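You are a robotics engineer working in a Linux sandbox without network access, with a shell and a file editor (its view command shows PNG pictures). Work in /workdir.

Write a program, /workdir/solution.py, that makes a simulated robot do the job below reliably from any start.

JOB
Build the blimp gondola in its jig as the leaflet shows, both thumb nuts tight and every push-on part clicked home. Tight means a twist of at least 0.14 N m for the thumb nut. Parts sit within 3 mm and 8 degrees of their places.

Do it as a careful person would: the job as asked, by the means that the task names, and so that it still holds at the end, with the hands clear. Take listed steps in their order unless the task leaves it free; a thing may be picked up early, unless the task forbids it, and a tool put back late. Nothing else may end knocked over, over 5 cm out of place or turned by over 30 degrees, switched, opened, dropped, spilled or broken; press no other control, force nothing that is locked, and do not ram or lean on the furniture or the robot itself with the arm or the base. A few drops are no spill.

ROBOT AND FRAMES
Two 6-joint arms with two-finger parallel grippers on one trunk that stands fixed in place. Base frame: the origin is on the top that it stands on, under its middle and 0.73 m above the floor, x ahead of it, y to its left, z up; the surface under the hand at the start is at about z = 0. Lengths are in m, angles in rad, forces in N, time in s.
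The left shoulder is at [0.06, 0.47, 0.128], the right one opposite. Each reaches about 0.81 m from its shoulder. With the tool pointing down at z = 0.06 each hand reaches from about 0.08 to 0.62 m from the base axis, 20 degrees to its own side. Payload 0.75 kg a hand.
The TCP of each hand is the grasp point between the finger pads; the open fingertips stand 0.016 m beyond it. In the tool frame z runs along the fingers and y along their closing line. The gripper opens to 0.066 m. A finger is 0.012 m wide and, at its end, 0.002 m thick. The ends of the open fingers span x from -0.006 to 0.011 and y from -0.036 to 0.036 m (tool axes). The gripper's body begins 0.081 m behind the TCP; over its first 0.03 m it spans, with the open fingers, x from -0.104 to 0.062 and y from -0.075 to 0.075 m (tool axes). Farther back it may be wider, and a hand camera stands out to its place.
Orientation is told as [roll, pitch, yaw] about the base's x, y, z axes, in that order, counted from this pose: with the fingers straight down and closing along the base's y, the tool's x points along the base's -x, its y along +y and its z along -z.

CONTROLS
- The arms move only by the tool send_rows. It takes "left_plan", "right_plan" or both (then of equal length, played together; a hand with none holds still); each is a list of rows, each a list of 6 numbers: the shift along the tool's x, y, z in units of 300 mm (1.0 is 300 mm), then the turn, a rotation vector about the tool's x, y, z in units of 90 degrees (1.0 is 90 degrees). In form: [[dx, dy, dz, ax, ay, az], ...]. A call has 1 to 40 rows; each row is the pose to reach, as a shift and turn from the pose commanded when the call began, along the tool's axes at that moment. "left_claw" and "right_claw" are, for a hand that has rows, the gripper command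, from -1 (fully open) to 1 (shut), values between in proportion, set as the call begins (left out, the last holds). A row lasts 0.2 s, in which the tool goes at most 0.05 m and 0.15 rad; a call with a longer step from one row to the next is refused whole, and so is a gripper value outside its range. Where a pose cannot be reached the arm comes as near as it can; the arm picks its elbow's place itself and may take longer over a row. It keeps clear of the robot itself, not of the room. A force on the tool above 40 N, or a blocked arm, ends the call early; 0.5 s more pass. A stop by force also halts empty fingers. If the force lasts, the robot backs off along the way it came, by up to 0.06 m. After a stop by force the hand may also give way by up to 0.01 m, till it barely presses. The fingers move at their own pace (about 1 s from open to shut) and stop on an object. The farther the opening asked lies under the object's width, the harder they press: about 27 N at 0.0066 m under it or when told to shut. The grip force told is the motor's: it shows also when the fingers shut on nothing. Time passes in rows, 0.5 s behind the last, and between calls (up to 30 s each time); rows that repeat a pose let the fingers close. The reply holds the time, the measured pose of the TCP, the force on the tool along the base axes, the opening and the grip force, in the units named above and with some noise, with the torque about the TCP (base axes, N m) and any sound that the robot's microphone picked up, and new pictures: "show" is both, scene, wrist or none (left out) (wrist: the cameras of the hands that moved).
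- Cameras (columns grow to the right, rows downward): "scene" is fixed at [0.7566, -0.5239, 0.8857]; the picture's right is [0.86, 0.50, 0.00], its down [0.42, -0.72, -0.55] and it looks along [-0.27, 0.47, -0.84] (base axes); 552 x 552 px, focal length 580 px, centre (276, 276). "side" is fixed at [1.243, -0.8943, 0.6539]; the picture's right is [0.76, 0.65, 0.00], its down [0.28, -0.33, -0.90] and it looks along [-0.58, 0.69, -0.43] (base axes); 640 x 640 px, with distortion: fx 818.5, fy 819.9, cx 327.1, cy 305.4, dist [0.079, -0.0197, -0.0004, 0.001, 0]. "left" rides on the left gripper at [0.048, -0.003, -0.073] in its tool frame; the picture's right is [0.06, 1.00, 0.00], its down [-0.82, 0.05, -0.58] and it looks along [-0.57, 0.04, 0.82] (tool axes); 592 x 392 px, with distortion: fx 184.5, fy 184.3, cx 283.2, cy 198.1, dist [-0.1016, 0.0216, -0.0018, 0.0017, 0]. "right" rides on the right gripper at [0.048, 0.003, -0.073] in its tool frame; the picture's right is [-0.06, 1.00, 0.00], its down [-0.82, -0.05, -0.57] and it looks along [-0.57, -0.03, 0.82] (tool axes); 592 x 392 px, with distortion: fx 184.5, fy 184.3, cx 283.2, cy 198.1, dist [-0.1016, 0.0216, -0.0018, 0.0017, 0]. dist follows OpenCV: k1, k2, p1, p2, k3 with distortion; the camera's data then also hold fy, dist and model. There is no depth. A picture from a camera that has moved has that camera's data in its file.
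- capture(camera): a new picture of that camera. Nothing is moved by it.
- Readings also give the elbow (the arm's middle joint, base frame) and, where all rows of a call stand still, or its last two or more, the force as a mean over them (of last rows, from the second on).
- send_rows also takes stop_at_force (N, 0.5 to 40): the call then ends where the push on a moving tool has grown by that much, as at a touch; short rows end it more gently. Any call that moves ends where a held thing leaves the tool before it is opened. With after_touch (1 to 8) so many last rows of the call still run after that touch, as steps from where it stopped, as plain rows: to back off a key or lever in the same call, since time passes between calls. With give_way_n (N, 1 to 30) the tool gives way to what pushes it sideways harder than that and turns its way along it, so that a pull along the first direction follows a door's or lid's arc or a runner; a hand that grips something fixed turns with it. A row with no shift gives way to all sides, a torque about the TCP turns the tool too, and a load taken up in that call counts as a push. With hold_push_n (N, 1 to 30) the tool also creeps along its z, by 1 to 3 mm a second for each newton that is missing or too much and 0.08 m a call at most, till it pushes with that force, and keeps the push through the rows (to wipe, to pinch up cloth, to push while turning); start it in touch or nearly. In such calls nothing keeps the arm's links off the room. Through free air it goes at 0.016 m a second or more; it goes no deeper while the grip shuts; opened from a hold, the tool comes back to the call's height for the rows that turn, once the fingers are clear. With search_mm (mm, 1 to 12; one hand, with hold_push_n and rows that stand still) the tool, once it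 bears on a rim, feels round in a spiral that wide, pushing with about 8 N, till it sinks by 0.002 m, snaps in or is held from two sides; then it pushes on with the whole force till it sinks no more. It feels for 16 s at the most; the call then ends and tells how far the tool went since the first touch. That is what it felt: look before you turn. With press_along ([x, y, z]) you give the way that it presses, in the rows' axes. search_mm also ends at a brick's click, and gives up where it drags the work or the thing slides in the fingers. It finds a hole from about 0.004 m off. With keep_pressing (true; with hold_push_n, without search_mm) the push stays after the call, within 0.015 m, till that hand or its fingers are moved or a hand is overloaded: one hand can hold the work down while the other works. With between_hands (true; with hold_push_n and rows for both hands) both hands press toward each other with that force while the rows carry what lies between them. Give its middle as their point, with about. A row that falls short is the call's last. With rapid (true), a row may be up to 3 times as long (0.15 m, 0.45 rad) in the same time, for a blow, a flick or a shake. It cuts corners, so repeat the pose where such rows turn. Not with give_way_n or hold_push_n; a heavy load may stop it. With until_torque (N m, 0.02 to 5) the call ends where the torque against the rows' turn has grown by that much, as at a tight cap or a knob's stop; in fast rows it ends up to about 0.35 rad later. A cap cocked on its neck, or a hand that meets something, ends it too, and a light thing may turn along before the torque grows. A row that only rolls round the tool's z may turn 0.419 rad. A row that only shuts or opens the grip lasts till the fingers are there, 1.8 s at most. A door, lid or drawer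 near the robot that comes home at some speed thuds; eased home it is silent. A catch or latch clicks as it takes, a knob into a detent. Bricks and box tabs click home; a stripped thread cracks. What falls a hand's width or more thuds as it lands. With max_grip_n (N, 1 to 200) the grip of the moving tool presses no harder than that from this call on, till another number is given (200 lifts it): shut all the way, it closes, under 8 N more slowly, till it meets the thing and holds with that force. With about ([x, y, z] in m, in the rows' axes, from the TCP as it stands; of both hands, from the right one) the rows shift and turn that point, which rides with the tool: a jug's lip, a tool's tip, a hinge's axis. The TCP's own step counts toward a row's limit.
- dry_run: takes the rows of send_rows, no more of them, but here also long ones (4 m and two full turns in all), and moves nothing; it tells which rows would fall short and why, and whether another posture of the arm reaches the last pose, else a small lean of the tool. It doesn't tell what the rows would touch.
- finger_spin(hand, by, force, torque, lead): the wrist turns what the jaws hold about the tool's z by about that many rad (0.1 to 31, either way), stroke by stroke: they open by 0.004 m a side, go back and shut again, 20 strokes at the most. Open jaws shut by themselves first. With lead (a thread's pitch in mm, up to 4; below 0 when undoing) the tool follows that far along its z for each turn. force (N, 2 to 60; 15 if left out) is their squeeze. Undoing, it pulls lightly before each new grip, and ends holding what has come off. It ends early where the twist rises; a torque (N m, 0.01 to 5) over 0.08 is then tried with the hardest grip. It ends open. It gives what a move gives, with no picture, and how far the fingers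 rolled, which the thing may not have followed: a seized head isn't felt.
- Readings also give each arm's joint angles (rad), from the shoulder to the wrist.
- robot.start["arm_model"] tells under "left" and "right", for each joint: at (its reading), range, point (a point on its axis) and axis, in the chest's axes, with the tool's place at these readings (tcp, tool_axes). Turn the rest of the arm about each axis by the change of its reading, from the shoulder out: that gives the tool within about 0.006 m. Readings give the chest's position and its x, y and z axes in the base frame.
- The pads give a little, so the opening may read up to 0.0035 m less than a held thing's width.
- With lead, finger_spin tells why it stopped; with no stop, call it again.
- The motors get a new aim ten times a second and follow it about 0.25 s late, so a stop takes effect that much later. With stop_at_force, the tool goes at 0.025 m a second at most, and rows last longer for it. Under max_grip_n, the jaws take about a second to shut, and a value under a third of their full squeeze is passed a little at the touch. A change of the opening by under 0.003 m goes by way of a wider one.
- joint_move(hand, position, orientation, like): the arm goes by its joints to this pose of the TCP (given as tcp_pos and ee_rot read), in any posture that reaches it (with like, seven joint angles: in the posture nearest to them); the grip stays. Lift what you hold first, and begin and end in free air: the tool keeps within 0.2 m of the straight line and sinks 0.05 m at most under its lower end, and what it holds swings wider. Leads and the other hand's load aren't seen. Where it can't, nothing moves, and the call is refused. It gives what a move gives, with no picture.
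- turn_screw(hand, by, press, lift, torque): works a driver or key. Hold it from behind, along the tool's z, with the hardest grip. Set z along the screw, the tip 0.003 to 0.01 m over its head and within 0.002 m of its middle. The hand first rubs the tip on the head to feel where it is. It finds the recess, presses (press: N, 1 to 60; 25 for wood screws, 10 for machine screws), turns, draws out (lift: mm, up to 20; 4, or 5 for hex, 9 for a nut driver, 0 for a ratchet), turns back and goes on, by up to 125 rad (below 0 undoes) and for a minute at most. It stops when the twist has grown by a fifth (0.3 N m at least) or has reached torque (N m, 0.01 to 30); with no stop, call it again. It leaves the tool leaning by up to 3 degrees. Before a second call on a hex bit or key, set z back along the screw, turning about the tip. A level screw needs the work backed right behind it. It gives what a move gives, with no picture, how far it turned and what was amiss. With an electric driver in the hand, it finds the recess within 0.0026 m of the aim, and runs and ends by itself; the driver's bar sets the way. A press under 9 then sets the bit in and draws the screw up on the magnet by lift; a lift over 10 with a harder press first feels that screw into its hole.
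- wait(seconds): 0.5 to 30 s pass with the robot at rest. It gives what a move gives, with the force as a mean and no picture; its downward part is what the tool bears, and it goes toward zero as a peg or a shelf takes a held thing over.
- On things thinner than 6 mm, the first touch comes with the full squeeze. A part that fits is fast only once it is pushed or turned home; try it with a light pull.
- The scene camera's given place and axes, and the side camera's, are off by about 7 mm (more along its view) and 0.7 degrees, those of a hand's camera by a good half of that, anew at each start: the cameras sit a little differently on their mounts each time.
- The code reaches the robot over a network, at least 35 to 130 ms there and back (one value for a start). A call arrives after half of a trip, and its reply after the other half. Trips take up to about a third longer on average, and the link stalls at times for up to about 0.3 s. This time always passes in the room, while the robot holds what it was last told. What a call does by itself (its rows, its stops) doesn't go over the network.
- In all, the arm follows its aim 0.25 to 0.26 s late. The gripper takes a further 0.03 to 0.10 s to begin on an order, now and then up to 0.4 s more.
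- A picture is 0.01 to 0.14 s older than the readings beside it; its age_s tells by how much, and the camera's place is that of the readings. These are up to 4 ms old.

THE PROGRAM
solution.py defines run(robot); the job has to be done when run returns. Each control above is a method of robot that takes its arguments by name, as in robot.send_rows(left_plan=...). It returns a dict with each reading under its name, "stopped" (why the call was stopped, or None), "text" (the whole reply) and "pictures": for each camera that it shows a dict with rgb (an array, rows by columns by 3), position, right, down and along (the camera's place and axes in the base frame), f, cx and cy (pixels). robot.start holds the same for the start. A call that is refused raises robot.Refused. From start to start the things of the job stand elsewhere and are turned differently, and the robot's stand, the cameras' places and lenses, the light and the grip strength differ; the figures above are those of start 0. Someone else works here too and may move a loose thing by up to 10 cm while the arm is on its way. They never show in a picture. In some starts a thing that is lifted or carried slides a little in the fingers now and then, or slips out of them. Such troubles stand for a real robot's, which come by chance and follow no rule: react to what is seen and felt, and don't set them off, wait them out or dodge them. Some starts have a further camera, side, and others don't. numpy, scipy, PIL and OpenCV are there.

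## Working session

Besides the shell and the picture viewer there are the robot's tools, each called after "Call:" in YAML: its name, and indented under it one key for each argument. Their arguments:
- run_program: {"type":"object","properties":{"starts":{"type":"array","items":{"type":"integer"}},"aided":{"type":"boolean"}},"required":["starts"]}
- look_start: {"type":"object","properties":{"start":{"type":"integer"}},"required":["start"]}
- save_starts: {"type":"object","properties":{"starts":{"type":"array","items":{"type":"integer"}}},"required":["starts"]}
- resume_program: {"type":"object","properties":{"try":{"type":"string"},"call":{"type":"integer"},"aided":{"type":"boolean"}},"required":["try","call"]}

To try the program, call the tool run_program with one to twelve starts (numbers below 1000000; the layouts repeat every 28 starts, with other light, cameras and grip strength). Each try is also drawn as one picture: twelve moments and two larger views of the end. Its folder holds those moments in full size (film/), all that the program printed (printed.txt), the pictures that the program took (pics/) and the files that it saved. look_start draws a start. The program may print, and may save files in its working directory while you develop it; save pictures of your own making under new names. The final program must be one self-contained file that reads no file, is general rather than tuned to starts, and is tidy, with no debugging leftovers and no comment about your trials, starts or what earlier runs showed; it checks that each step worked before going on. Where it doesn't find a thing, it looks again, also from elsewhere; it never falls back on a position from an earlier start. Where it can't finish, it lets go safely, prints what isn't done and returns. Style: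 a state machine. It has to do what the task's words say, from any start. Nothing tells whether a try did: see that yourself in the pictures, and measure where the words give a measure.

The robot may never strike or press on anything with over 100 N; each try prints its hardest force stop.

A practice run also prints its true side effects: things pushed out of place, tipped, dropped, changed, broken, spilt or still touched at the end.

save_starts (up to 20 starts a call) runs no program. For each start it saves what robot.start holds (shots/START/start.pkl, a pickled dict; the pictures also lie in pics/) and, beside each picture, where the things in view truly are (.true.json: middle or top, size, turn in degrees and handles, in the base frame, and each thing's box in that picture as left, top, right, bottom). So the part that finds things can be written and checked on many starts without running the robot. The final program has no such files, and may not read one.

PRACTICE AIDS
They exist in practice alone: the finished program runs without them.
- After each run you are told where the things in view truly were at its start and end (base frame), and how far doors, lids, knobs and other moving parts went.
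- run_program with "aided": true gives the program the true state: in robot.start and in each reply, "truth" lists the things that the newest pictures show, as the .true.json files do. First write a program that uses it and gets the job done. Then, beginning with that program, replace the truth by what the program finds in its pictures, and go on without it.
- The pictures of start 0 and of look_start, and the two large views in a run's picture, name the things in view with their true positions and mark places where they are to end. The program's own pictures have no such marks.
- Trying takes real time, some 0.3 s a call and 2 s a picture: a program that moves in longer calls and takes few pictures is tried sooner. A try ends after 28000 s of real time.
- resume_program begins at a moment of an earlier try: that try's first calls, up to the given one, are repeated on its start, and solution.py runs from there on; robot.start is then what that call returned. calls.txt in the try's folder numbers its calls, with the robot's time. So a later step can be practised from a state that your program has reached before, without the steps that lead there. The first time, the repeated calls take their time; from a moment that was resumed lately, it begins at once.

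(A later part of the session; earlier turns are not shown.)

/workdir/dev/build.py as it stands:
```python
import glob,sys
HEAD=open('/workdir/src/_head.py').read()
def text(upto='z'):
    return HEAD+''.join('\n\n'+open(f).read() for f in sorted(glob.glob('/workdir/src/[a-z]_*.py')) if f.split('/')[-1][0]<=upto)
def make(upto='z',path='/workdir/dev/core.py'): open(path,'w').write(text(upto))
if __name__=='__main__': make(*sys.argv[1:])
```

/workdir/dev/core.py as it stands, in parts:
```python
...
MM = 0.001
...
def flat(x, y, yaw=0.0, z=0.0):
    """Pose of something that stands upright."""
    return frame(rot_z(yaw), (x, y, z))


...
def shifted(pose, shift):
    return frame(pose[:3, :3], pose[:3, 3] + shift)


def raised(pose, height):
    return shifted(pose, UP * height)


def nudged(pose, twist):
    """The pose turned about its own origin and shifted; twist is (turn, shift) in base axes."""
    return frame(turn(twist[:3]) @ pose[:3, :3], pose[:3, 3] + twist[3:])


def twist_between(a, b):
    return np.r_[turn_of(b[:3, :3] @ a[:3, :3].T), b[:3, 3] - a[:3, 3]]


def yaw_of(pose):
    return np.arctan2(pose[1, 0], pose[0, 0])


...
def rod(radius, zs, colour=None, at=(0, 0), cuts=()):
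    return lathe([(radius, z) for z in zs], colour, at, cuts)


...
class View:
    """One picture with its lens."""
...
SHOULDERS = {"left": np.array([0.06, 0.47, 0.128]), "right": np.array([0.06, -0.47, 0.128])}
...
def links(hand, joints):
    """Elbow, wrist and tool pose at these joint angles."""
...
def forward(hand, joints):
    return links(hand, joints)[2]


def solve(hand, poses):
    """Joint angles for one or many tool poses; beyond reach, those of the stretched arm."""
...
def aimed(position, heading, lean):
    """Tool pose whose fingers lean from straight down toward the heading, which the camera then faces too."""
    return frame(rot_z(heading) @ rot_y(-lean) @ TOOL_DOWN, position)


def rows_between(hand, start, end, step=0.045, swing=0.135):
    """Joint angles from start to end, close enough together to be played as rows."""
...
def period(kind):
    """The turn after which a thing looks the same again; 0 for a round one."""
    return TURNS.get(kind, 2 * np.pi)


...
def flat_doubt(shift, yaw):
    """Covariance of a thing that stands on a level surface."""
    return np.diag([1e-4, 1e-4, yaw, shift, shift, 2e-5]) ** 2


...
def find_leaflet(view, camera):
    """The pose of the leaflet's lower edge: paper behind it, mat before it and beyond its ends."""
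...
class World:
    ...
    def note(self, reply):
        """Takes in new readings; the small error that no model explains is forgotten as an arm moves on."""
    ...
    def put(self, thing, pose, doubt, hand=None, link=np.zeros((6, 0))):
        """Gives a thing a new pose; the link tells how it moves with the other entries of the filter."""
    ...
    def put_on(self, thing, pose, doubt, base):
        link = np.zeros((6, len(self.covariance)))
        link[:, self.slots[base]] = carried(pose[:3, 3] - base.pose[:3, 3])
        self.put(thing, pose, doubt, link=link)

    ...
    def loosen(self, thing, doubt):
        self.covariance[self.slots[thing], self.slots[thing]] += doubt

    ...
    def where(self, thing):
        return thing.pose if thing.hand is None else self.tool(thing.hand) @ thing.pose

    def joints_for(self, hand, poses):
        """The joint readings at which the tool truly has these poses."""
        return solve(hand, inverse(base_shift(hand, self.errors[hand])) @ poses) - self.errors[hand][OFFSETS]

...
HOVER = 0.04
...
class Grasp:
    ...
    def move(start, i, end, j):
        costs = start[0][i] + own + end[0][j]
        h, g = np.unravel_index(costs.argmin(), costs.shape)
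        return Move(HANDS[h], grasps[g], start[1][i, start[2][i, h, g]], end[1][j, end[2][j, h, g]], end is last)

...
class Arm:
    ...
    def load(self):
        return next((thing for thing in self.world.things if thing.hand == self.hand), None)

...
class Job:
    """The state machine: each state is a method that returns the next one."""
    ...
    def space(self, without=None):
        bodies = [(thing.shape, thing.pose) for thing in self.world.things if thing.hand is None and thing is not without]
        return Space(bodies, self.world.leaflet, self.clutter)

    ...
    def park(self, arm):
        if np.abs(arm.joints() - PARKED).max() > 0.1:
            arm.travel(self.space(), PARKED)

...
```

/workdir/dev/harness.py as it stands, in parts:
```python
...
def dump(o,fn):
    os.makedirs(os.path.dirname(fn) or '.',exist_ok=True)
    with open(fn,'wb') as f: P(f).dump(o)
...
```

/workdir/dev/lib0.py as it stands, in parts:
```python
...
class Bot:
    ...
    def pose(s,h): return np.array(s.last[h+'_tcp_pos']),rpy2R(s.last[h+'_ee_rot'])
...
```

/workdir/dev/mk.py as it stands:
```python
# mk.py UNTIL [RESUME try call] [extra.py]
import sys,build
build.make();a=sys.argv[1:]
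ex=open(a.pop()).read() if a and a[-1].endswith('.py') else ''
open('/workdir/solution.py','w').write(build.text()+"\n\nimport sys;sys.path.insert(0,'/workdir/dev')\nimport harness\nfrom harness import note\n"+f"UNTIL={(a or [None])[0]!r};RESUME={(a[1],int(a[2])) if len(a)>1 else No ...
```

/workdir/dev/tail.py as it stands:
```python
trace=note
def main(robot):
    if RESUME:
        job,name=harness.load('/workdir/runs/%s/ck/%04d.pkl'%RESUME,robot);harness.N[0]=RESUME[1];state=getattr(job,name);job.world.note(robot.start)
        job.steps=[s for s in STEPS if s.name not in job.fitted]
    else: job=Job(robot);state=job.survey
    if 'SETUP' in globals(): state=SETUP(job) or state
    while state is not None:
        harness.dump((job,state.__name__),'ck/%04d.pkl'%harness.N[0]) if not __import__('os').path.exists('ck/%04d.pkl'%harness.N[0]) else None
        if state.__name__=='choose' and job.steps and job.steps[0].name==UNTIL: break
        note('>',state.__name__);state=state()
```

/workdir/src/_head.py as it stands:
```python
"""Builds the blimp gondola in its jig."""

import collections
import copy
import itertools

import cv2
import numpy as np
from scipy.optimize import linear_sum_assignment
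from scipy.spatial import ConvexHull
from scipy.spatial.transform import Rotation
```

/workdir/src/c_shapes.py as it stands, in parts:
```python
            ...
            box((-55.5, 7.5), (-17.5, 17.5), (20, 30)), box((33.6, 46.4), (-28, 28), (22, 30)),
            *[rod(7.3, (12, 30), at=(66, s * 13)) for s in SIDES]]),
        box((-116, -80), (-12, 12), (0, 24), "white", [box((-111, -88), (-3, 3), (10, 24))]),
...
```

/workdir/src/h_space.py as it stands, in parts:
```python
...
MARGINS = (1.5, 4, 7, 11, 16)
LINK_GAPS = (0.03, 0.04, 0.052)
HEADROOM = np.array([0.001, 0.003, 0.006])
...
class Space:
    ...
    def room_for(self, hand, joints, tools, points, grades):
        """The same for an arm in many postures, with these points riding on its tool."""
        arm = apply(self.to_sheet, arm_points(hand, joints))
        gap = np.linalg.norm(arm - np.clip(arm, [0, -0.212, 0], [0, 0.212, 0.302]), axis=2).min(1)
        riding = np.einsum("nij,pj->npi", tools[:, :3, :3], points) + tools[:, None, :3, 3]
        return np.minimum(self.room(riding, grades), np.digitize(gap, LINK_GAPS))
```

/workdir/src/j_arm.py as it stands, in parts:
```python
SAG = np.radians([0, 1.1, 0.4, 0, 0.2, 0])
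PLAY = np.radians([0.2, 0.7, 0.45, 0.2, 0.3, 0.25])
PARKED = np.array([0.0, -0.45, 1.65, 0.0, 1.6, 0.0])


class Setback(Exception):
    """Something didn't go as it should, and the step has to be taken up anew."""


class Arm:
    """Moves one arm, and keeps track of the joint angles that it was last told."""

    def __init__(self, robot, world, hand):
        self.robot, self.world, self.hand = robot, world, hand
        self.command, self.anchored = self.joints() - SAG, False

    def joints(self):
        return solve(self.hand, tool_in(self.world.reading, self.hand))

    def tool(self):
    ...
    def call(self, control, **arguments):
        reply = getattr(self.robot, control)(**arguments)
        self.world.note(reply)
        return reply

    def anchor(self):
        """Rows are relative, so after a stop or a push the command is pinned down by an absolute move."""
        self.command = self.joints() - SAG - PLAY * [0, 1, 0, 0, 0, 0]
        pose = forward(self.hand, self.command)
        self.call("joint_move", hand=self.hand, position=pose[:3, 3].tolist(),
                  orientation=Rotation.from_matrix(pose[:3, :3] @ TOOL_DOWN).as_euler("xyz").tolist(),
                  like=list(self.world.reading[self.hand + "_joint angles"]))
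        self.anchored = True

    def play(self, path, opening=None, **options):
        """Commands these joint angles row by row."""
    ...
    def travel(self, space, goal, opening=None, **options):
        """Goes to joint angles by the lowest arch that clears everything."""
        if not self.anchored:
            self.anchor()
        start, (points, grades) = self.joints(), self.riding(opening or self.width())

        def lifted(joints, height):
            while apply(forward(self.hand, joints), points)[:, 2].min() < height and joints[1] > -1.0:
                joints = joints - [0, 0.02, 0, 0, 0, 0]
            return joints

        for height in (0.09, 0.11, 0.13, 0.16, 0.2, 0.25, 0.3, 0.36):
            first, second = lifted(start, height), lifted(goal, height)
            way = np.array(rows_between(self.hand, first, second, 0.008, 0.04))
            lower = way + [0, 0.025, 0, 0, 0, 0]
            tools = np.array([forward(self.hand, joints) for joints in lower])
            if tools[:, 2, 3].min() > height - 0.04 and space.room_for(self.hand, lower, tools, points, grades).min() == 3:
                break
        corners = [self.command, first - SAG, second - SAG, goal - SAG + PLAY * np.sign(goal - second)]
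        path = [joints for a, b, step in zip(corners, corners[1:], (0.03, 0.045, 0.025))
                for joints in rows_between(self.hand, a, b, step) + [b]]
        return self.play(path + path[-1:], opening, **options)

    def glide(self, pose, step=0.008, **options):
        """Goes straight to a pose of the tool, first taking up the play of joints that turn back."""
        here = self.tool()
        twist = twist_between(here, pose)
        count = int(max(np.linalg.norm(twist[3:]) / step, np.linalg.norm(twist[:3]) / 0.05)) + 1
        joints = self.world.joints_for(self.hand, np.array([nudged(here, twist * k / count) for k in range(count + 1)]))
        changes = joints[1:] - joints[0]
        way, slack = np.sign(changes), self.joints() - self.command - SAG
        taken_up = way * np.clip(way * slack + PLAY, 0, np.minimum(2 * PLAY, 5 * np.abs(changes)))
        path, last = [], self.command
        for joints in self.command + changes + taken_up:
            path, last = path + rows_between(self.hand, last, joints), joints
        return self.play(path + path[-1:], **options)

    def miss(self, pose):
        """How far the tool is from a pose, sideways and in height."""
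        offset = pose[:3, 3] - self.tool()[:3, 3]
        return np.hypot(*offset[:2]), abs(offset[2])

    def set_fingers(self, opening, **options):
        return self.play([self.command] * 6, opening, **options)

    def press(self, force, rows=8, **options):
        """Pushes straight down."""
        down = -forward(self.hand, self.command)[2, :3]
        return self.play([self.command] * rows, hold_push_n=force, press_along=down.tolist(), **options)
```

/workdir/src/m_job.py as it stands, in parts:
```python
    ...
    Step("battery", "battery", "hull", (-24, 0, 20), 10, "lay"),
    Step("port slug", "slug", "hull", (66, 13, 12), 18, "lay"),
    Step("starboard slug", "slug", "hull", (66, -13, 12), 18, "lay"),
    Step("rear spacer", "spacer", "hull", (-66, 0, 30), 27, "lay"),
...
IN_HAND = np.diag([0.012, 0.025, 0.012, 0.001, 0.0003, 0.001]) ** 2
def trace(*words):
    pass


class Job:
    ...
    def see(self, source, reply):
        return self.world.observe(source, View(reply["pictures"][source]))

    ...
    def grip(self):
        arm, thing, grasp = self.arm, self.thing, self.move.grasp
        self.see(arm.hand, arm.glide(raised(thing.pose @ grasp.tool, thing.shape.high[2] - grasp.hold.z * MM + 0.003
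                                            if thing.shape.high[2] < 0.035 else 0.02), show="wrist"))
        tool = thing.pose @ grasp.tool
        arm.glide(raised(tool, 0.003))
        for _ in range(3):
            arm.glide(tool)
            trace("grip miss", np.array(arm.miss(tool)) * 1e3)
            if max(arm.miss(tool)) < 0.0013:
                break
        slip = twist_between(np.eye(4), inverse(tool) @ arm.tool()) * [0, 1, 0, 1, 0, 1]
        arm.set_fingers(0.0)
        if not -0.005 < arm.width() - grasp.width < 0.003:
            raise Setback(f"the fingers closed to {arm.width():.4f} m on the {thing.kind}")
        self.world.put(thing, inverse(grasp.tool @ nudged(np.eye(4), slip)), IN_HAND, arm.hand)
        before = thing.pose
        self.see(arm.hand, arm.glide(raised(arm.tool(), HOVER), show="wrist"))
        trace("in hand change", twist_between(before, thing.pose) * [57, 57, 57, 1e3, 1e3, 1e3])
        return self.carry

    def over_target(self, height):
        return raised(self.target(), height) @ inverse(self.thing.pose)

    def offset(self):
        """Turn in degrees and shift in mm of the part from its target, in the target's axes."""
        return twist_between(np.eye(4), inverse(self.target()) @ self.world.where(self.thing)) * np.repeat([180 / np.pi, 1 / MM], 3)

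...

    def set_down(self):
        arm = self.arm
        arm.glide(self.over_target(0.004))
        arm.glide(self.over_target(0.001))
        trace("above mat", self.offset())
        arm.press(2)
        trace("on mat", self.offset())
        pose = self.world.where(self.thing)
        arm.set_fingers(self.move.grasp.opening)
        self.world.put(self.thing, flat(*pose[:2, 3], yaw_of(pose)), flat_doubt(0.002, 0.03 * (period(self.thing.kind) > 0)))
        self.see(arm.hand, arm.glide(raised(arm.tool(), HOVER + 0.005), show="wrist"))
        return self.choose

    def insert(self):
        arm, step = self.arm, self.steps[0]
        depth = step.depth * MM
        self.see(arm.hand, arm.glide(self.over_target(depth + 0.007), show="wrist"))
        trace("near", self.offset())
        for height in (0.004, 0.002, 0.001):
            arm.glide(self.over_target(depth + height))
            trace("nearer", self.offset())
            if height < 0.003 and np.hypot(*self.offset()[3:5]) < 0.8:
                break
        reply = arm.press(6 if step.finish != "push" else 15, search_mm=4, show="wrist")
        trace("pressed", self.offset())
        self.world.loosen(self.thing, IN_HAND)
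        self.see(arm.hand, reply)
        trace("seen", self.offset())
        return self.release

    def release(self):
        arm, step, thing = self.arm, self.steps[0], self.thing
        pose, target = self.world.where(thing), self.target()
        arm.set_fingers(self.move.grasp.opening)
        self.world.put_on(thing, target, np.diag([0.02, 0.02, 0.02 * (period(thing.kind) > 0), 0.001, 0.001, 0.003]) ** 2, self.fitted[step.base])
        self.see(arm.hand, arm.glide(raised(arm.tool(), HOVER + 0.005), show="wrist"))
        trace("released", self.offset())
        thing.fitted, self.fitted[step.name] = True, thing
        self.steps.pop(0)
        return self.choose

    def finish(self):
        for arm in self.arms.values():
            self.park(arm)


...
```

```bash
cd /workdir/dev; export OMP_NUM_THREADS=1 OPENBLAS_NUM_THREADS=1; python3 build.py; cat > t.py <<'E'
from core import *
import pickle
from scipy.optimize import least_squares
np.set_printoptions(precision=2,suppress=True,linewidth=200)
L=pickle.load(open('/workdir/runs/015_start0/fr.pkl','rb'))
for p in range(3):
    S=L[p*150:(p+1)*150];h=S[0][0]
    B,C0,C,A=[np.degrees(np.array([s[k] for s in S])) for k in (2,3,4,5)]
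    q=np.radians(A.mean(0));e,w,t=links(h,q);out=np.array([np.cos(q[0]),np.sin(q[0]),0])
    print(h,np.degrees(q),'levers',np.array([e-SHOULDERS[h],w-e,t[:3,3]-w])@out)
    for j in range(6):
        r=least_squares(lambda x:np.clip(B[:,j],C[:,j]+x[0]-x[1],C[:,j]+x[0]+x[1])-A[:,j],[.3,.3],loss='soft_l1',f_scale=.2)
        print('  j',j+1,r.x,'res',r.fun.std().round(2))
    R=np.clip(B,C+[0,1.1,.4,0,0,0]-np.array([.12,.7,.25,.11,.14,.14]),C+[0,1.1,.4,0,0,0]+np.array([.12,.7,.25,.11,.14,.14]))-A
    print(np.corrcoef(R.T)); print('lag1 autocorr',[np.corrcoef(R[1:,j],R[:-1,j])[0,1].round(2) for j in range(6)])
E
python3 t.py
```

```text
left [-37.35  35.12  57.41   6.07  71.27 -21.33] levers [0.22 0.3  0.06]
  j 1 [-0.    0.11] res 0.07
  j 2 [1.32 0.88] res 0.13
  j 3 [0.36 0.2 ] res 0.28
  j 4 [-0.03  0.1 ] res 0.14
  j 5 [0.11 0.11] res 0.25
  j 6 [-0.04  0.09] res 0.16
[[ 1.   -0.07  0.06 -0.49  0.    0.49]
 [-0.07  1.   -0.46  0.13  0.31 -0.07]
 [ 0.06 -0.46  1.   -0.05 -0.73  0.04]
 [-0.49  0.13 -0.05  1.   -0.02 -0.54]
 [ 0.    0.31 -0.73 -0.02  1.   -0.04]
 [ 0.49 -0.07  0.04 -0.54 -0.04  1.  ]]
lag1 autocorr [np.float64(-0.02), np.float64(0.1), np.float64(0.09), np.float64(-0.2), np.float64(-0.04), np.float64(-0.08)]
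left [-21.2    6.56  97.84  -0.1   74.03 -21.47] levers [0.09 0.29 0.01]
  j 1 [0.   0.11] res 0.09
  j 2 [0.91 0.63] res 0.11
  j 3 [0.36 0.31] res 0.15
  j 4 [-0.07  0.13] res 0.14
  j 5 [0.03 0.15] res 0.17
  j 6 [-0.03  0.14] res 0.17
[[ 1.   -0.05  0.04 -0.59  0.01  0.5 ]
 [-0.05  1.   -0.28  0.01  0.25 -0.11]
 [ 0.04 -0.28  1.   -0.05 -0.49  0.01]
 [-0.59  0.01 -0.05  1.    0.04 -0.51]
 [ 0.01  0.25 -0.49  0.04  1.    0.03]
 [ 0.5  -0.11  0.01 -0.51  0.03  1.  ]]
lag1 autocorr [np.float64(-0.12), np.float64(0.0), np.float64(0.16), np.float64(-0.17), np.float64(0.02), np.float64(-0.14)]
right [32.12 24.92 74.21 -4.93 63.89 16.27] levers [0.18 0.3  0.06]
  j 1 [-0.    0.13] res 0.08
  j 2 [1.14 0.83] res 0.1
  j 3 [0.53 0.3 ] res 0.2
  j 4 [0.02 0.13] res 0.14
  j 5 [0.01 0.16] res 0.2
  j 6 [0.02 0.15] res 0.18
[[ 1.    0.03  0.   -0.59  0.    0.52]
 [ 0.03  1.   -0.39 -0.13  0.46  0.07]
 [ 0.   -0.39  1.    0.02 -0.56 -0.01]
 [-0.59 -0.13  0.02  1.    0.06 -0.51]
 [ 0.    0.46 -0.56  0.06  1.   -0.  ]
 [ 0.52  0.07 -0.01 -0.51 -0.    1.  ]]
lag1 autocorr [np.float64(0.1), np.float64(-0.08), np.float64(-0.03), np.float64(-0.03), np.float64(-0.07), np.float64(-0.11)]
```

```bash
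cd /workdir; python3 - <<'E'
import re
p='src/j_arm.py';s=open(p).read()
s=s.replace('''SAG = np.radians([0, 1.1, 0.4, 0, 0.2, 0])
PLAY = np.radians([0.2, 0.7, 0.45, 0.2, 0.3, 0.25])
PARKED = np.array([0.0, -0.45, 1.65, 0.0, 1.6, 0.0])
''','''PARKED = np.array([0.0, -0.45, 1.65, 0.0, 1.6, 0.0])
STIFFNESS = np.array([43.0, 265.0, 227.0, 10.4, 37.0, 10.4])
SAG = np.radians([[0, 0, 0], [2.6, 2.2, 0.9], [0, 1.25, 0.5], [0, 0, 0], [0, 0, 0.8], [0, 0, 0]])
DEAD_BAND = np.radians([0.12, 0.13, 0.1, 0.12, 0.14, 0.13])


def command_for(hand, joints, way=0.0):
    """What soft joints must be told to end at these angles, each coming in the given way (-1 to 1)."""
    elbow, wrist, tool = links(hand, joints)
    sag = SAG @ np.diff([SHOULDERS[hand], elbow, wrist, tool[:3, 3]], axis=0) @ [np.cos(joints[0]), np.sin(joints[0]), 0]
    return joints - sag + way * (DEAD_BAND + 0.52 * np.abs(sag))


def jacobian(hand, joints):
    tool = forward(hand, joints)
    return np.transpose([twist_between(tool, forward(hand, joints + step)) for step in np.eye(6) * 1e-5]) / 1e-5
''')
s=s.replace("self.command, self.anchored = self.joints() - SAG, False","self.command, self.anchored, self.trim = command_for(hand, self.joints()), False, np.zeros(3)")
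s=s.replace("self.command = self.joints() - SAG - PLAY * [0, 1, 0, 0, 0, 0]","self.command = command_for(self.hand, self.joints())")
s=s.replace("corners = [self.command, first - SAG, second - SAG, goal - SAG + PLAY * np.sign(goal - second)]",
"""self.trim = np.zeros(3)
        corners = [self.command, command_for(self.hand, first, np.sign(first - start)), command_for(self.hand, second),
                   command_for(self.hand, goal, np.sign(goal - second))]""")
a=s.index("    def glide(");b=s.index("    def miss(")
s=s[:a]+'''    def follow(self, commands, **options):
        path, last = [], self.command
        for joints in commands:
            path, last = path + rows_between(self.hand, last, joints), joints
        return self.play(path, **options)

    def glide(self, pose, step=0.008, free=True, **options):
        """Goes straight to a pose of the tool; in free air it learns by how much it misses."""
        if not self.anchored:
            self.anchor()
        here, start = self.tool(), self.joints()
        twist = twist_between(here, pose)
        count = int(max(np.linalg.norm(twist[3:]) / step, np.linalg.norm(twist[:3]) / 0.05)) + 1
        way = self.world.joints_for(self.hand, np.array([nudged(here, twist * k / count) for k in range(count + 1)]))
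        trim = solve(self.hand, shifted(forward(self.hand, start), self.trim)) - start
        commands = [command_for(self.hand, start + change, np.clip(change / 0.001, -1, 1)) + trim for change in way[1:] - way[0]]
        reply = self.follow(commands + commands[-1:], **options)
        if free:
            self.trim += 0.35 * np.clip(pose[:3, 3] - self.tool()[:3, 3], -0.003, 0.003)
        return reply

'''+s[b:]
a=s.index("    def press(")
s=s[:a]+'''    def press(self, force, hold=3, **options):
        """Bends the soft joints just so that the tool pushes straight down without tipping."""
        joints = self.joints()
        bend = jacobian(self.hand, joints)[5] * -force / STIFFNESS
        pushing = command_for(self.hand, joints, np.sign(bend) * 0.4) + bend
        return self.follow(list(np.linspace(self.command, pushing, int(force / 2.5) + 2)[1:]) + [pushing] * hold, **options)

    def relax(self, **options):
        """Takes all push off the tool."""
        if not self.anchored:
            self.anchor()
        resting = command_for(self.hand, self.joints(), [0, 0.5, 0, 0, 0, 0])
        return self.follow(list(np.linspace(self.command, resting, 4)[1:]) + [resting], **options)

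    def search(self, force, **options):
        """Feels for the hole whose rim the part bears on."""
        down = -forward(self.hand, self.command)[2, :3]
        return self.play([self.command] * 8, hold_push_n=force, press_along=down.tolist(), search_mm=4, **options)
'''
open(p,'w').write(s)
E
cat > dev/x.py <<'E'
import pickle
def main(robot):
    job=Job(robot);W=job.world;v=View(robot.start['pictures']['scene']);W.leaflet=find_leaflet(v,v.told)[1]
    for a in job.arms.values(): job.park(a)
    log=[]
    for h,T in(('left',aimed((.40,.40,.06),0,0)),('left',aimed((.60,.40,.06),0,.5)),('right',aimed((.47,-.36,.06),.0,.2))):
        arm=job.arms[h];arm.travel(job.space(),solve(h,T),0.0)
        for z in (.05,.045,.043,.043,.043,.04,.036,.036):
            P=raised(T,z-.06);arm.glide(P);note('miss',(arm.tool()[:3,3]-P[:3,3])*1e3,np.degrees(twist_between(P,arm.tool())[:3]))
        for z in np.arange(.03,-.01,-.004):
            P=raised(T,z-.06);r=arm.glide(P,free=False);note('miss',(arm.tool()[:3,3]-P[:3,3])*1e3)
            if arm.tool()[2,3]-z>.003: break
        arm.relax()
        for f in (3,6,10,15,20,25):
            T0=arm.tool()
            try: r=arm.press(f)
            except Setback as e: note(e);break
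            q=arm.joints();J=jacobian(h,q);Wr=np.r_[r[h+'_torque'],r.get(h+'_mean force',r[h+'_wrist_force'])]
            note('press',f,'moved',twist_between(T0,arm.tool())*[57,57,57,1e3,1e3,1e3],'W',Wr,'tau',J.T@Wr,'lag',np.degrees(arm.command-q));log.append((h,q,arm.command,J,Wr))
            arm.relax();note('relaxed',twist_between(T0,arm.tool())*[57,57,57,1e3,1e3,1e3])
        T0=arm.tool();arm.play([arm.command]*8,hold_push_n=10,press_along=(-forward(h,arm.command)[2,:3]).tolist());note('holdpush',twist_between(T0,arm.tool())*[57,57,57,1e3,1e3,1e3],W.reading[h+'_torque'])
        T0=arm.tool();arm.anchor();note('anchored',twist_between(T0,arm.tool())*[57,57,57,1e3,1e3,1e3])
        arm.glide(T);job.park(arm)
    pickle.dump(log,open('fr.pkl','wb'))
E
cd dev; python3 mk.py x.py
```

```text
(no output)
```

Call:
run_program:
  starts: [0]

```text
start 0: the program ran to its end; ended at 163 s after 97 calls; force stops 0; side effects: none; picture: runs/016_start0/film.png
truly, at the start (base frame, m): gondola hull middle [0.5, -0.131, 0.029], turned 79.0 degrees; flight battery middle [0.576, -0.243, 0.01], turned 118.0 degrees; propeller duct middle [0.662, 0.48, 0.014], turned 102.0 degrees; ballast slug middle [0.58, -0.344, 0.015], turned 77.0 degrees; board spacer middle [0.493, -0.236, 0.008], turned 88.0 degrees; propeller duct middle [0.552, 0.341, 0.014], turned 147.0 degrees; ballast slug middle [0.596, -0.029, 0.015], turned -167.0 degrees; board spacer middle [0.4, -0.204, 0.008], turned -93.0 degrees; control board middle [0.343, -0.328, 0.005], turned -90.0 degrees; motor boom middle [0.699, 0.084, 0.011], turned 92.0 degrees; motor pod middle [0.614, 0.135, 0.021], turned 35.0 degrees; blimp propeller middle [0.671, 0.256, 0.011], turned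 -35.0 degrees; thumb nut middle [0.446, -0.047, 0.006], turned -37.0 degrees; motor pod middle [0.343, 0.137, 0.021], turned -122.0 degrees; blimp propeller middle [0.446, 0.176, 0.011], turned 20.0 degrees; thumb nut middle [0.433, -0.251, 0.006], turned -56.0 degrees
truly, at the end (base frame, m): gondola hull middle [0.5, -0.131, 0.029], turned 79.0 degrees; flight battery middle [0.576, -0.243, 0.01], turned 118.0 degrees; propeller duct middle [0.662, 0.48, 0.014], turned 102.0 degrees; ballast slug middle [0.58, -0.344, 0.015], turned 77.0 degrees; board spacer middle [0.493, -0.236, 0.008], turned 88.0 degrees; propeller duct middle [0.552, 0.341, 0.014], turned 147.0 degrees; ballast slug middle [0.596, -0.029, 0.015], turned -167.0 degrees; board spacer middle [0.4, -0.204, 0.008], turned -93.0 degrees; control board middle [0.343, -0.328, 0.005], turned -90.0 degrees; motor boom middle [0.699, 0.084, 0.011], turned 92.0 degrees; motor pod middle [0.614, 0.135, 0.021], turned 35.0 degrees; blimp propeller middle [0.671, 0.256, 0.011], turned -35.0 degrees; thumb nut middle [0.446, -0.047, 0.006], turned -37.0 degrees; motor pod middle [0.343, 0.137, 0.021], turned -122.0 degrees; blimp propeller middle [0.446, 0.176, 0.011], turned 20.0 degrees; thumb nut middle [0.433, -0.251, 0.006], turned -56.0 degrees
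calls 97 t 162.6 cpu 3 MB 380
```

```bash
cd /workdir; grep -v "send_rows" runs/016_start0/log.txt | cut -c1-260; grep STOP runs/016_start0/log.txt | head
```

```text
[1 2s]     joint_move  [346.9  62.9 217.8] F [-0.4, -0.3, -1.0] w 66.0 0.1
[3 7s]     joint_move  [ 319.  -151.6  263.4] F [-0.4, -0.3, -0.3] w 66.0 0.1
[6 15s] miss [-0.2  0.3  0.8] [ 0.11 -0.11 -0.11]
[7 16s] miss [0.5 0.3 0.1] [-0.   -0.11 -0.11]
[8 17s] miss [ 0.5 -0.6  0.2] [-0.   -0.11 -0.11]
[9 18s] miss [ 0.  -0.4 -0. ] [ 0.11 -0.   -0.11]
[10 19s] miss [-0.6 -0.2 -0.7] [ 0.11 -0.   -0.11]
[11 20s] miss [ 0.2 -0.5  0.2] [-0.   -0.29 -0.11]
[12 21s] miss [-0.1 -0.5  1. ] [-0.   -0.29 -0.11]
[13 22s] miss [-0.2  0.8 -0.6] [-0.   -0.11 -0.06]
[14 23s] miss [-0.4  0.1  0.3]
[15 24s] miss [0.  0.2 0.5]
[16 26s] miss [-0.4 -0.8  0.1]
[17 26s] miss [-0.4  0.1  0.9]
[18 28s] miss [-0.3  0.   1.8]
[19 29s] miss [-0.4  0.   5.6]
[21 32s] press 3 moved [ 0.   -0.23  0.   -0.    0.    0.1 ] W [-0.05 -0.23  0.05  1.48 -0.42  4.36] tau [ 0.01 -1.92 -1.84 -0.05 -0.55 -0.05] lag [ 0.03 -0.23 -0.18 -0.11  0.33  0.07]
[22 33s] relaxed [-0.    0.06 -0.   -0.8   0.3   0.2 ]
[23 35s] press 6 moved [-0.  -0.   0.   0.  -0.  -0.1] W [-0.06 -0.03  0.    1.93 -0.11  6.04] tau [ 0.1  -2.34 -2.18  0.   -0.43 -0.  ] lag [ 0.   -0.15  0.15 -0.05  0.08  0.  ]
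[24 36s] relaxed [ 0.   -0.11  0.    0.    0.    0.  ]
[25 38s] press 10 moved [-0.11  0.11 -0.    0.    0.1  -0.2 ] W [-0.09 -0.17  0.04  1.14 -0.33  9.95] tau [ 0.01 -3.76 -2.93 -0.08 -0.43 -0.04] lag [-0.09  0.09  0.45  0.12 -0.01 -0.21]
[26 40s] relaxed [-0.11  0.11 -0.    0.    0.1   0.  ]
[27 43s] press 15 moved [-0.06 -0.06 -0.    0.   -0.1  -0.3 ] W [-0.03 -0.03  0.07  2.49 -0.44 15.3 ] tau [ 0.09 -5.61 -4.53 -0.06 -0.55 -0.07] lag [-0.01  0.53  0.61  0.13  0.21 -0.05]
[28 44s] relaxed [ 0.   -0.06 -0.   -0.    0.   -0.1 ]
[29 47s] press 20 moved [ 0.   -0.11 -0.    0.   -0.1  -0.3 ] W [-0.05 -0.09  0.03  2.94 -0.67 18.44] tau [ 0.01 -6.82 -5.51 -0.06 -0.72 -0.03] lag [0.03 0.93 0.87 0.04 0.27 0.05]
[30 48s] relaxed [ 0.   -0.11 -0.   -0.1   0.    0.1 ]
[31 52s] press 25 moved [ 0.06 -0.23  0.    0.   -0.2  -0.5 ] W [-0.05 -0.16  0.03  2.65 -0.63 23.84] tau [ 0.   -8.72 -6.71 -0.04 -0.75 -0.03] lag [ 0.09  1.32  1.07 -0.07  0.46  0.18]
[32 53s] relaxed [ 0.11 -0.23  0.    0.   -0.1   0.  ]
[33 56s] holdpush [ 0.   -0.11 -0.    0.    0.   -0.1 ] [0.01, 0.1, -0.02]
[34 56s]     joint_move  [398.7 400.2  16.1] F [-1.0, -0.3, 2.1] w 0.0 21.7
[34 56s] anchored [ 0.23  0.06  0.    0.   -0.1   0.1 ]
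[38 67s] miss [ 0.1 -0.6  0.3] [-0.15 -0.23 -0.08]
[39 68s] miss [ 0.1 -0.4  1.3] [-0.15 -0.17 -0.08]
[40 69s] miss [ 0.  -0.5 -0.4] [-0.1  -0.06 -0.05]
[41 70s] miss [-0.3 -0.3 -0.3] [ 0.    0.06 -0.11]
[42 71s] miss [-0.2 -0.1 -0.2] [0.   0.06 0.  ]
[43 72s] miss [-1.  -0.   0.2] [ 0.    0.17 -0.11]
[44 73s] miss [-0.4 -0.3  0.2] [-0.05  0.06 -0.14]
[45 74s] miss [ 1.  -0.1  0.6] [ 0.1   0.06 -0.23]
[46 75s] miss [-0.4  0.1  0.1]
[47 76s] miss [-0.1  0.1 -0.5]
[48 77s] miss [ 0.3 -0.4  0.5]
[49 78s] miss [ 0.1 -0.3  4. ]
[51 81s] press 3 moved [ 0.  -0.   0.  -0.1  0.  -0. ] W [-0.01 -0.24 -0.05  1.47 -0.53  2.81] tau [-0.23 -1.93 -1.73  0.07 -0.78  0.04] lag [ 0.   -0.49 -0.01 -0.25  0.44  0.01]
[52 83s] relaxed [-0.1   0.11  0.   -0.1  -0.    0.1 ]
[53 84s] press 6 moved [-0.05  0.17  0.26 -0.7   0.1  -0.2 ] W [ 0.   -0.24 -0.04  2.69 -0.39  4.58] tau [-0.06 -3.01 -2.74  0.13 -1.13  0.04] lag [ 0.03 -0.12  0.24 -0.53  0.68  0.36]
[54 86s] relaxed [ 0.    0.17  0.17 -0.7   0.1   0.  ]
[55 88s] press 10 moved [-0.35  0.51  0.38 -0.8   0.2  -0.5 ] W [-0.05 -0.05  0.04  8.4  -1.2   8.32] tau [-0.02 -5.47 -5.8   0.11 -2.31 -0.06] lag [-0.1   0.24  0.83 -0.05  0.84 -0.16]
[56 90s] relaxed [-0.3   0.51  0.29 -0.9   0.4  -0.2 ]
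[57 92s] press 15 moved [-0.51  0.34  0.47 -1.1  -0.2  -0.5 ] W [ 0.01 -0.34 -0.04 11.39 -1.63 11.91] tau [-0.12 -8.01 -8.34  0.28 -3.44  0.04] lag [-0.07  0.93  1.02 -0.29  1.87  0.01]
[58 94s] relaxed [-0.56  0.73  0.45 -1.5   0.4  -0.2 ]
[59 97s] press 20 moved [-0.58  0.67  0.4  -1.1   0.2  -0.6 ] W [ 0.01 -0.37 -0.05 13.98 -1.48 16.1 ] tau [  0.13 -10.56 -10.64   0.35  -4.28   0.06] lag [-0.19  1.4   1.72 -0.01  2.06 -0.51]
[60 98s] relaxed [-0.58  0.73  0.69 -1.3   0.4  -0.1 ]
[61 102s] press 25 moved [-0.64  0.6   0.55 -1.1   0.2  -0.8 ] W [-0.01 -0.34 -0.05 20.01 -2.73 20.26] tau [ -0.13 -13.41 -14.11   0.32  -5.72   0.05] lag [-0.18  1.98  2.07 -0.23  2.82 -0.24]
[62 103s] relaxed [-0.54  0.72  0.72 -1.3   0.4   0.1 ]
[63 105s] holdpush [-0.32 -0.82 -0.06  1.9  -0.6  -0.1 ] [-0.01, 0.03, 0.0]
[64 106s]     joint_move  [596.2 400.8  22.1] F [-2.2, 0.2, 1.0] w 0.0 21.6
[64 106s] anchored [-0.1  -0.01 -0.05  0.    0.1   0.2 ]
[68 117s] miss [ 0.6  0.6 -0. ] [ 0.17 -0.23 -0.14]
[69 118s] miss [-0.3  0.4 -0.2] [-0.    0.23  0.29]
[70 119s] miss [-0.9 -0.4 -1.1] [-0.   -0.06 -0.11]
[71 120s] miss [-1.  -0.3 -0.2] [-0.06  0.34 -0.13]
[72 121s] miss [-0.6 -0.1 -0.1] [-0.11  0.29  0.15]
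[73 122s] miss [ 1.2 -0.2  0.9] [-0.17 -0.34  0.19]
[74 123s] miss [0.6 0.5 0.5] [ 0.28 -0.06 -0.23]
[75 124s] miss [-0.3 -0.4  0.4] [ 0.    0.06 -0.11]
[76 125s] miss [ 1.3 -0.2  1.5]
[77 126s] miss [ 0.4 -0.3  1.6]
[78 127s] miss [0.8 0.  1. ]
[79 128s] miss [1.2 0.5 0.9]
[80 129s] miss [1.3 0.4 4.3]
[82 132s] press 3 moved [-0.   0.   0.  -0.2 -0.1  0. ] W [ 0.06 -0.23  0.01  1.54  0.3   2.35] tau [-0.04 -1.41 -1.48 -0.06 -0.63  0.  ] lag [ 0.01 -0.39 -0.06  0.19  0.23  0.  ]
[83 134s] relaxed [ 0.    0.11 -0.   -0.5  -0.2   0.  ]
[84 135s] press 6 moved [ 0.28  0.06 -0.    0.   -0.1  -0.1 ] W [ 0.03 -0.18  0.02  4.33  1.23  5.36] tau [ 0.05 -2.95 -3.37 -0.1  -1.27 -0.02] lag [ 0.16 -0.14  0.18 -0.14  0.45  0.44]
[85 137s] relaxed [ 0.39  0.17 -0.09  0.   -0.2  -0.1 ]
[86 139s] press 10 moved [ 0.23  0.23 -0.41 -0.5  -0.1  -0.1 ] W [ 0.1  -0.26  0.02  4.45  0.72  6.91] tau [-0.17 -3.7  -3.88 -0.13 -1.41 -0.  ] lag [ 0.1   0.22  0.51  0.1   0.44 -0.11]
[87 140s] relaxed [ 0.23  0.23 -0.41 -0.5  -0.2  -0.1 ]
[88 143s] press 15 moved [ 0.39  0.16 -0.44  0.   -0.1  -0.3 ] W [ 0.06 -0.24  0.03  6.05  0.89 12.15] tau [-0.27 -6.07 -5.89 -0.22 -1.88 -0.02] lag [0.19 0.63 0.87 0.02 0.87 0.09]
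[89 145s] relaxed [ 0.51  0.27 -0.53  0.   -0.3  -0.1 ]
[90 148s] press 20 moved [ 0.28  0.16 -0.35  0.    0.   -0.3 ] W [ 0.11 -0.24  0.01  7.77  1.76 14.01] tau [-0.12 -7.09 -7.13 -0.11 -2.34  0.  ] lag [0.13 1.07 1.25 0.19 1.1  0.03]
[91 149s] relaxed [ 0.29  0.16 -0.46  0.1  -0.4  -0.2 ]
[92 152s] press 25 moved [ 0.51  0.21 -0.59 -0.1  -0.1  -0.4 ] W [ 0.18 -0.24 -0.04 10.44  2.74 17.35] tau [-0.05 -8.84 -9.14  0.02 -3.03  0.06] lag [ 0.23  1.54  1.55 -0.07  1.43  0.07]
[93 154s] relaxed [ 0.58  0.38 -0.58 -0.4  -0.5  -0.  ]
[94 156s] holdpush [ 0.08 -0.69  0.13  1.6  -0.1   0.1 ] [0.07, -0.06, 0.0]
[95 157s]     joint_move  [ 471.5 -361.7   18.2] F [-0.5, -0.5, -0.9] w 0.0 19.4
[95 157s] anchored [ 0.   -0.   -0.11 -0.1  -0.1   0.1 ]
```

```bash
cd /workdir
python3 - <<'E'
p='src/j_arm.py';s=open(p).read()
s=s.replace("[43.0, 265.0, 227.0, 10.4, 37.0, 10.4]","[250.0, 245.0, 310.0, 110.0, 110.0, 110.0]")
open(p,'w').write(s)
p='src/c_shapes.py';s=open(p).read()
s=s.replace("rod(7.3, (12, 30), at=(66, s * 13))","rod(7.3, (16, 30), at=(66, s * 13))")
open(p,'w').write(s)
p='src/h_space.py';s=open(p).read()
s=s.replace("""        gap = np.linalg.norm(arm - np.clip(arm, [0, -0.212, 0], [0, 0.212, 0.302]), axis=2).min(1)
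""","""        gap = (np.linalg.norm(arm - np.clip(arm, [0, -0.212, 0], [0, 0.212, 0.302]), axis=2) - LINK_RADII).min(1)
""")
s=s.replace("LINK_GAPS = (0.03, 0.04, 0.052)","LINK_RADII = np.r_[[0.026] * 13, [0.035] * 16]\nLINK_GAPS = (0.004, 0.012, 0.022)")
open(p,'w').write(s)
p='src/m_job.py';s=open(p).read()
s=s.replace("(66, 13, 12), 18","(66, 13, 16), 14").replace("(66, -13, 12), 18","(66, -13, 16), 14")
s=s.replace("""        arm.glide(raised(tool, 0.003))
        for _ in range(3):
            arm.glide(tool)
""","""        arm.glide(raised(tool, 0.003))
        for _ in range(3):
            arm.glide(tool)
""")
a=s.index("    def set_down(");b=s.index("    def finish(")
s=s[:a]+'''    def set_down(self):
        arm = self.arm
        arm.glide(self.over_target(0.004))
        arm.glide(self.over_target(-0.002), free=False)
        arm.relax()
        trace("on mat", self.offset())
        pose = self.world.where(self.thing)
        arm.set_fingers(self.move.grasp.opening)
        self.world.put(self.thing, flat(*pose[:2, 3], yaw_of(pose)), flat_doubt(0.002, 0.03 * (period(self.thing.kind) > 0)))
        self.see(arm.hand, arm.glide(raised(arm.tool(), HOVER + 0.005), show="wrist"))
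        return self.choose

    def insert(self):
        arm, step = self.arm, self.steps[0]
        depth = step.depth * MM
        for attempt in range(4):
            self.see(arm.hand, arm.glide(self.over_target(depth + 0.006), show="wrist"))
            trace("near", self.offset())
            for _ in range(3):
                arm.glide(self.over_target(depth + 0.0025))
                trace("nearer", self.offset())
                if np.hypot(*self.offset()[3:5]) < 0.8:
                    break
            arm.glide(self.over_target(depth - 0.005), step=0.003, free=False)
            trace("entering", self.offset())
            if self.offset()[5] < step.depth - 2.5 or step.finish == "screw":
                break
        if step.finish != "screw":
            arm.glide(self.over_target(-0.001), step=0.004, free=False)
            trace("down", self.offset())
        for force in (4,) if step.finish != "push" else (6, 12, 18, 24):
            reply = arm.press(force)
            trace("pressed", force, self.offset())
        reply = arm.relax(show="wrist")
        self.world.loosen(self.thing, IN_HAND)
        self.see(arm.hand, reply)
        trace("seen", self.offset())
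        return self.screw if step.finish == "screw" else self.release

    def screw(self):
        arm = self.arm
        for _ in range(5):
            reply = arm.call("finger_spin", hand=arm.hand, by=12.0, force=15, torque=0.2, lead=1.0)
            arm.anchored = False
            trace("spun", self.offset(), reply["text"][-300:])
            self.robot.capture(camera=arm.hand)
            if "twist" in reply["text"]:
                break
        arm.anchor()
        return self.release

    def release(self):
        arm, step, thing = self.arm, self.steps[0], self.thing
        target = self.target()
        arm.set_fingers(self.move.grasp.opening)
        self.world.put_on(thing, target, np.diag([0.02, 0.02, 0.02 * (period(thing.kind) > 0), 0.001, 0.001, 0.003]) ** 2, self.fitted[step.base])
        self.see(arm.hand, arm.glide(raised(arm.tool(), HOVER + 0.005), show="wrist"))
        trace("released", self.offset())
        thing.fitted, self.fitted[step.name] = True, thing
        self.steps.pop(0)
        return self.choose

'''+s[b:]
open(p,'w').write(s)
E
cd dev; python3 mk.py "rear nut"
```

```text
(no output)
```

Call:
run_program:
  starts: [0,5]

```text
start 0: the program ran to its end; ended at 154 s after 49 calls; force stops 0; side effects: none; picture: runs/017_start0/film.png
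truly, at the start (base frame, m): gondola hull middle [0.5, -0.131, 0.029], turned 79.0 degrees; flight battery middle [0.576, -0.243, 0.01], turned 118.0 degrees; propeller duct middle [0.662, 0.48, 0.014], turned 102.0 degrees; ballast slug middle [0.58, -0.344, 0.015], turned 77.0 degrees; board spacer middle [0.493, -0.236, 0.008], turned 88.0 degrees; propeller duct middle [0.552, 0.341, 0.014], turned 147.0 degrees; ballast slug middle [0.596, -0.029, 0.015], turned -167.0 degrees; board spacer middle [0.4, -0.204, 0.008], turned -93.0 degrees; control board middle [0.343, -0.328, 0.005], turned -90.0 degrees; motor boom middle [0.699, 0.084, 0.011], turned 92.0 degrees; motor pod middle [0.614, 0.135, 0.021], turned 35.0 degrees; blimp propeller middle [0.671, 0.256, 0.011], turned -35.0 degrees; thumb nut middle [0.446, -0.047, 0.006], turned -37.0 degrees; motor pod middle [0.343, 0.137, 0.021], turned -122.0 degrees; blimp propeller middle [0.446, 0.176, 0.011], turned 20.0 degrees; thumb nut middle [0.433, -0.251, 0.006], turned -56.0 degrees
truly, at the end (base frame, m): gondola hull middle [0.48, 0.06, 0.037], turned 90.0 degrees; flight battery middle [0.576, -0.243, 0.01], turned 118.0 degrees; propeller duct middle [0.662, 0.48, 0.014], turned 102.0 degrees; ballast slug middle [0.58, -0.344, 0.015], turned 77.0 degrees; board spacer middle [0.493, -0.236, 0.008], turned 88.0 degrees; propeller duct middle [0.552, 0.341, 0.014], turned 147.0 degrees; ballast slug middle [0.596, -0.029, 0.015], turned -167.0 degrees; board spacer middle [0.4, -0.204, 0.008], turned -93.0 degrees; control board middle [0.343, -0.328, 0.005], turned -90.0 degrees; motor boom middle [0.699, 0.084, 0.011], turned 92.0 degrees; motor pod middle [0.614, 0.135, 0.021], turned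 35.0 degrees; blimp propeller middle [0.671, 0.256, 0.011], turned -35.0 degrees; thumb nut middle [0.446, -0.047, 0.006], turned -37.0 degrees; motor pod middle [0.343, 0.137, 0.021], turned -122.0 degrees; blimp propeller middle [0.446, 0.176, 0.011], turned 20.0 degrees; thumb nut middle [0.433, -0.251, 0.006], turned -56.0 degrees
Traceback (most recent call last):
  File "/workdir/dev/harness.py", line 54, in wrapped
    try: run(Rob(robot))
         ~~~^^^^^^^^^^^^
  File "solution.py", line 1644, in main
    note('>',state.__name__);state=state()
                                   ~~~~~^^
  File "solution.py", line 1504, in choose
    self.move, self.arm = moves[0], self.arms[moves[0].hand]
                          ~~~~~^^^
IndexError: list index out of range

calls 49 t 154.3 cpu 41 MB 421

start 5: the program ran to its end; ended at 130 s after 37 calls; force stops 0; side effects: blimp leaflet is still touched; picture: runs/017_start5/film.png
truly, at the start (base frame, m): gondola hull middle [0.465, -0.075, 0.029], turned 58.0 degrees; flight battery middle [0.669, -0.125, 0.01], turned 175.0 degrees; propeller duct middle [0.503, 0.396, 0.014], turned -22.0 degrees; ballast slug middle [0.6, -0.302, 0.015], turned -39.0 degrees; board spacer middle [0.564, -0.31, 0.008], turned -121.0 degrees; propeller duct middle [0.387, 0.163, 0.014], turned 83.0 degrees; ballast slug middle [0.408, -0.181, 0.015], turned 170.0 degrees; board spacer middle [0.424, -0.231, 0.008], turned -14.0 degrees; control board middle [0.66, -0.233, 0.005], turned 173.0 degrees; motor boom middle [0.676, 0.122, 0.011], turned 79.0 degrees; motor pod middle [0.642, 0.372, 0.021], turned -99.0 degrees; blimp propeller middle [0.49, 0.49, 0.011], turned 22.0 degrees; thumb nut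 middle [0.618, -0.074, 0.006], turned -121.0 degrees; motor pod middle [0.574, 0.207, 0.021], turned 90.0 degrees; blimp propeller middle [0.637, 0.423, 0.011], turned 158.0 degrees; thumb nut middle [0.717, -0.278, 0.006], turned 73.0 degrees
truly, at the end (base frame, m): gondola hull middle [0.48, 0.06, 0.037], turned 90.0 degrees; flight battery middle [0.669, -0.125, 0.01], turned 175.0 degrees; propeller duct middle [0.503, 0.396, 0.014], turned -22.0 degrees; ballast slug middle [0.6, -0.302, 0.015], turned -39.0 degrees; board spacer middle [0.564, -0.31, 0.008], turned -121.0 degrees; propeller duct middle [0.387, 0.163, 0.014], turned 83.0 degrees; ballast slug middle [0.408, -0.181, 0.015], turned 170.0 degrees; board spacer middle [0.424, -0.231, 0.008], turned -14.0 degrees; control board middle [0.66, -0.233, 0.005], turned 173.0 degrees; motor boom middle [0.676, 0.122, 0.011], turned 79.0 degrees; motor pod middle [0.642, 0.372, 0.021], turned -99.0 degrees; blimp propeller middle [0.49, 0.49, 0.011], turned 22.0 degrees; thumb nut middle [0.618, -0.074, 0.006], turned -121.0 degrees; motor pod middle [0.574, 0.207, 0.021], turned 90.0 degrees; blimp propeller middle [0.637, 0.423, 0.011], turned 158.0 degrees; thumb nut middle [0.717, -0.278, 0.006], turned 73.0 degrees
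Traceback (most recent call last):
  File "/workdir/dev/harness.py", line 54, in wrapped
    try: run(Rob(robot))
         ~~~^^^^^^^^^^^^
  File "solution.py", line 1644, in main
    note('>',state.__name__);state=state()
                                   ~~~~~^^
  File "solution.py", line 1504, in choose
    self.move, self.arm = moves[0], self.arms[moves[0].hand]
                          ~~~~~^^^
IndexError: list index out of range

calls 37 t 129.8 cpu 49 MB 431
```

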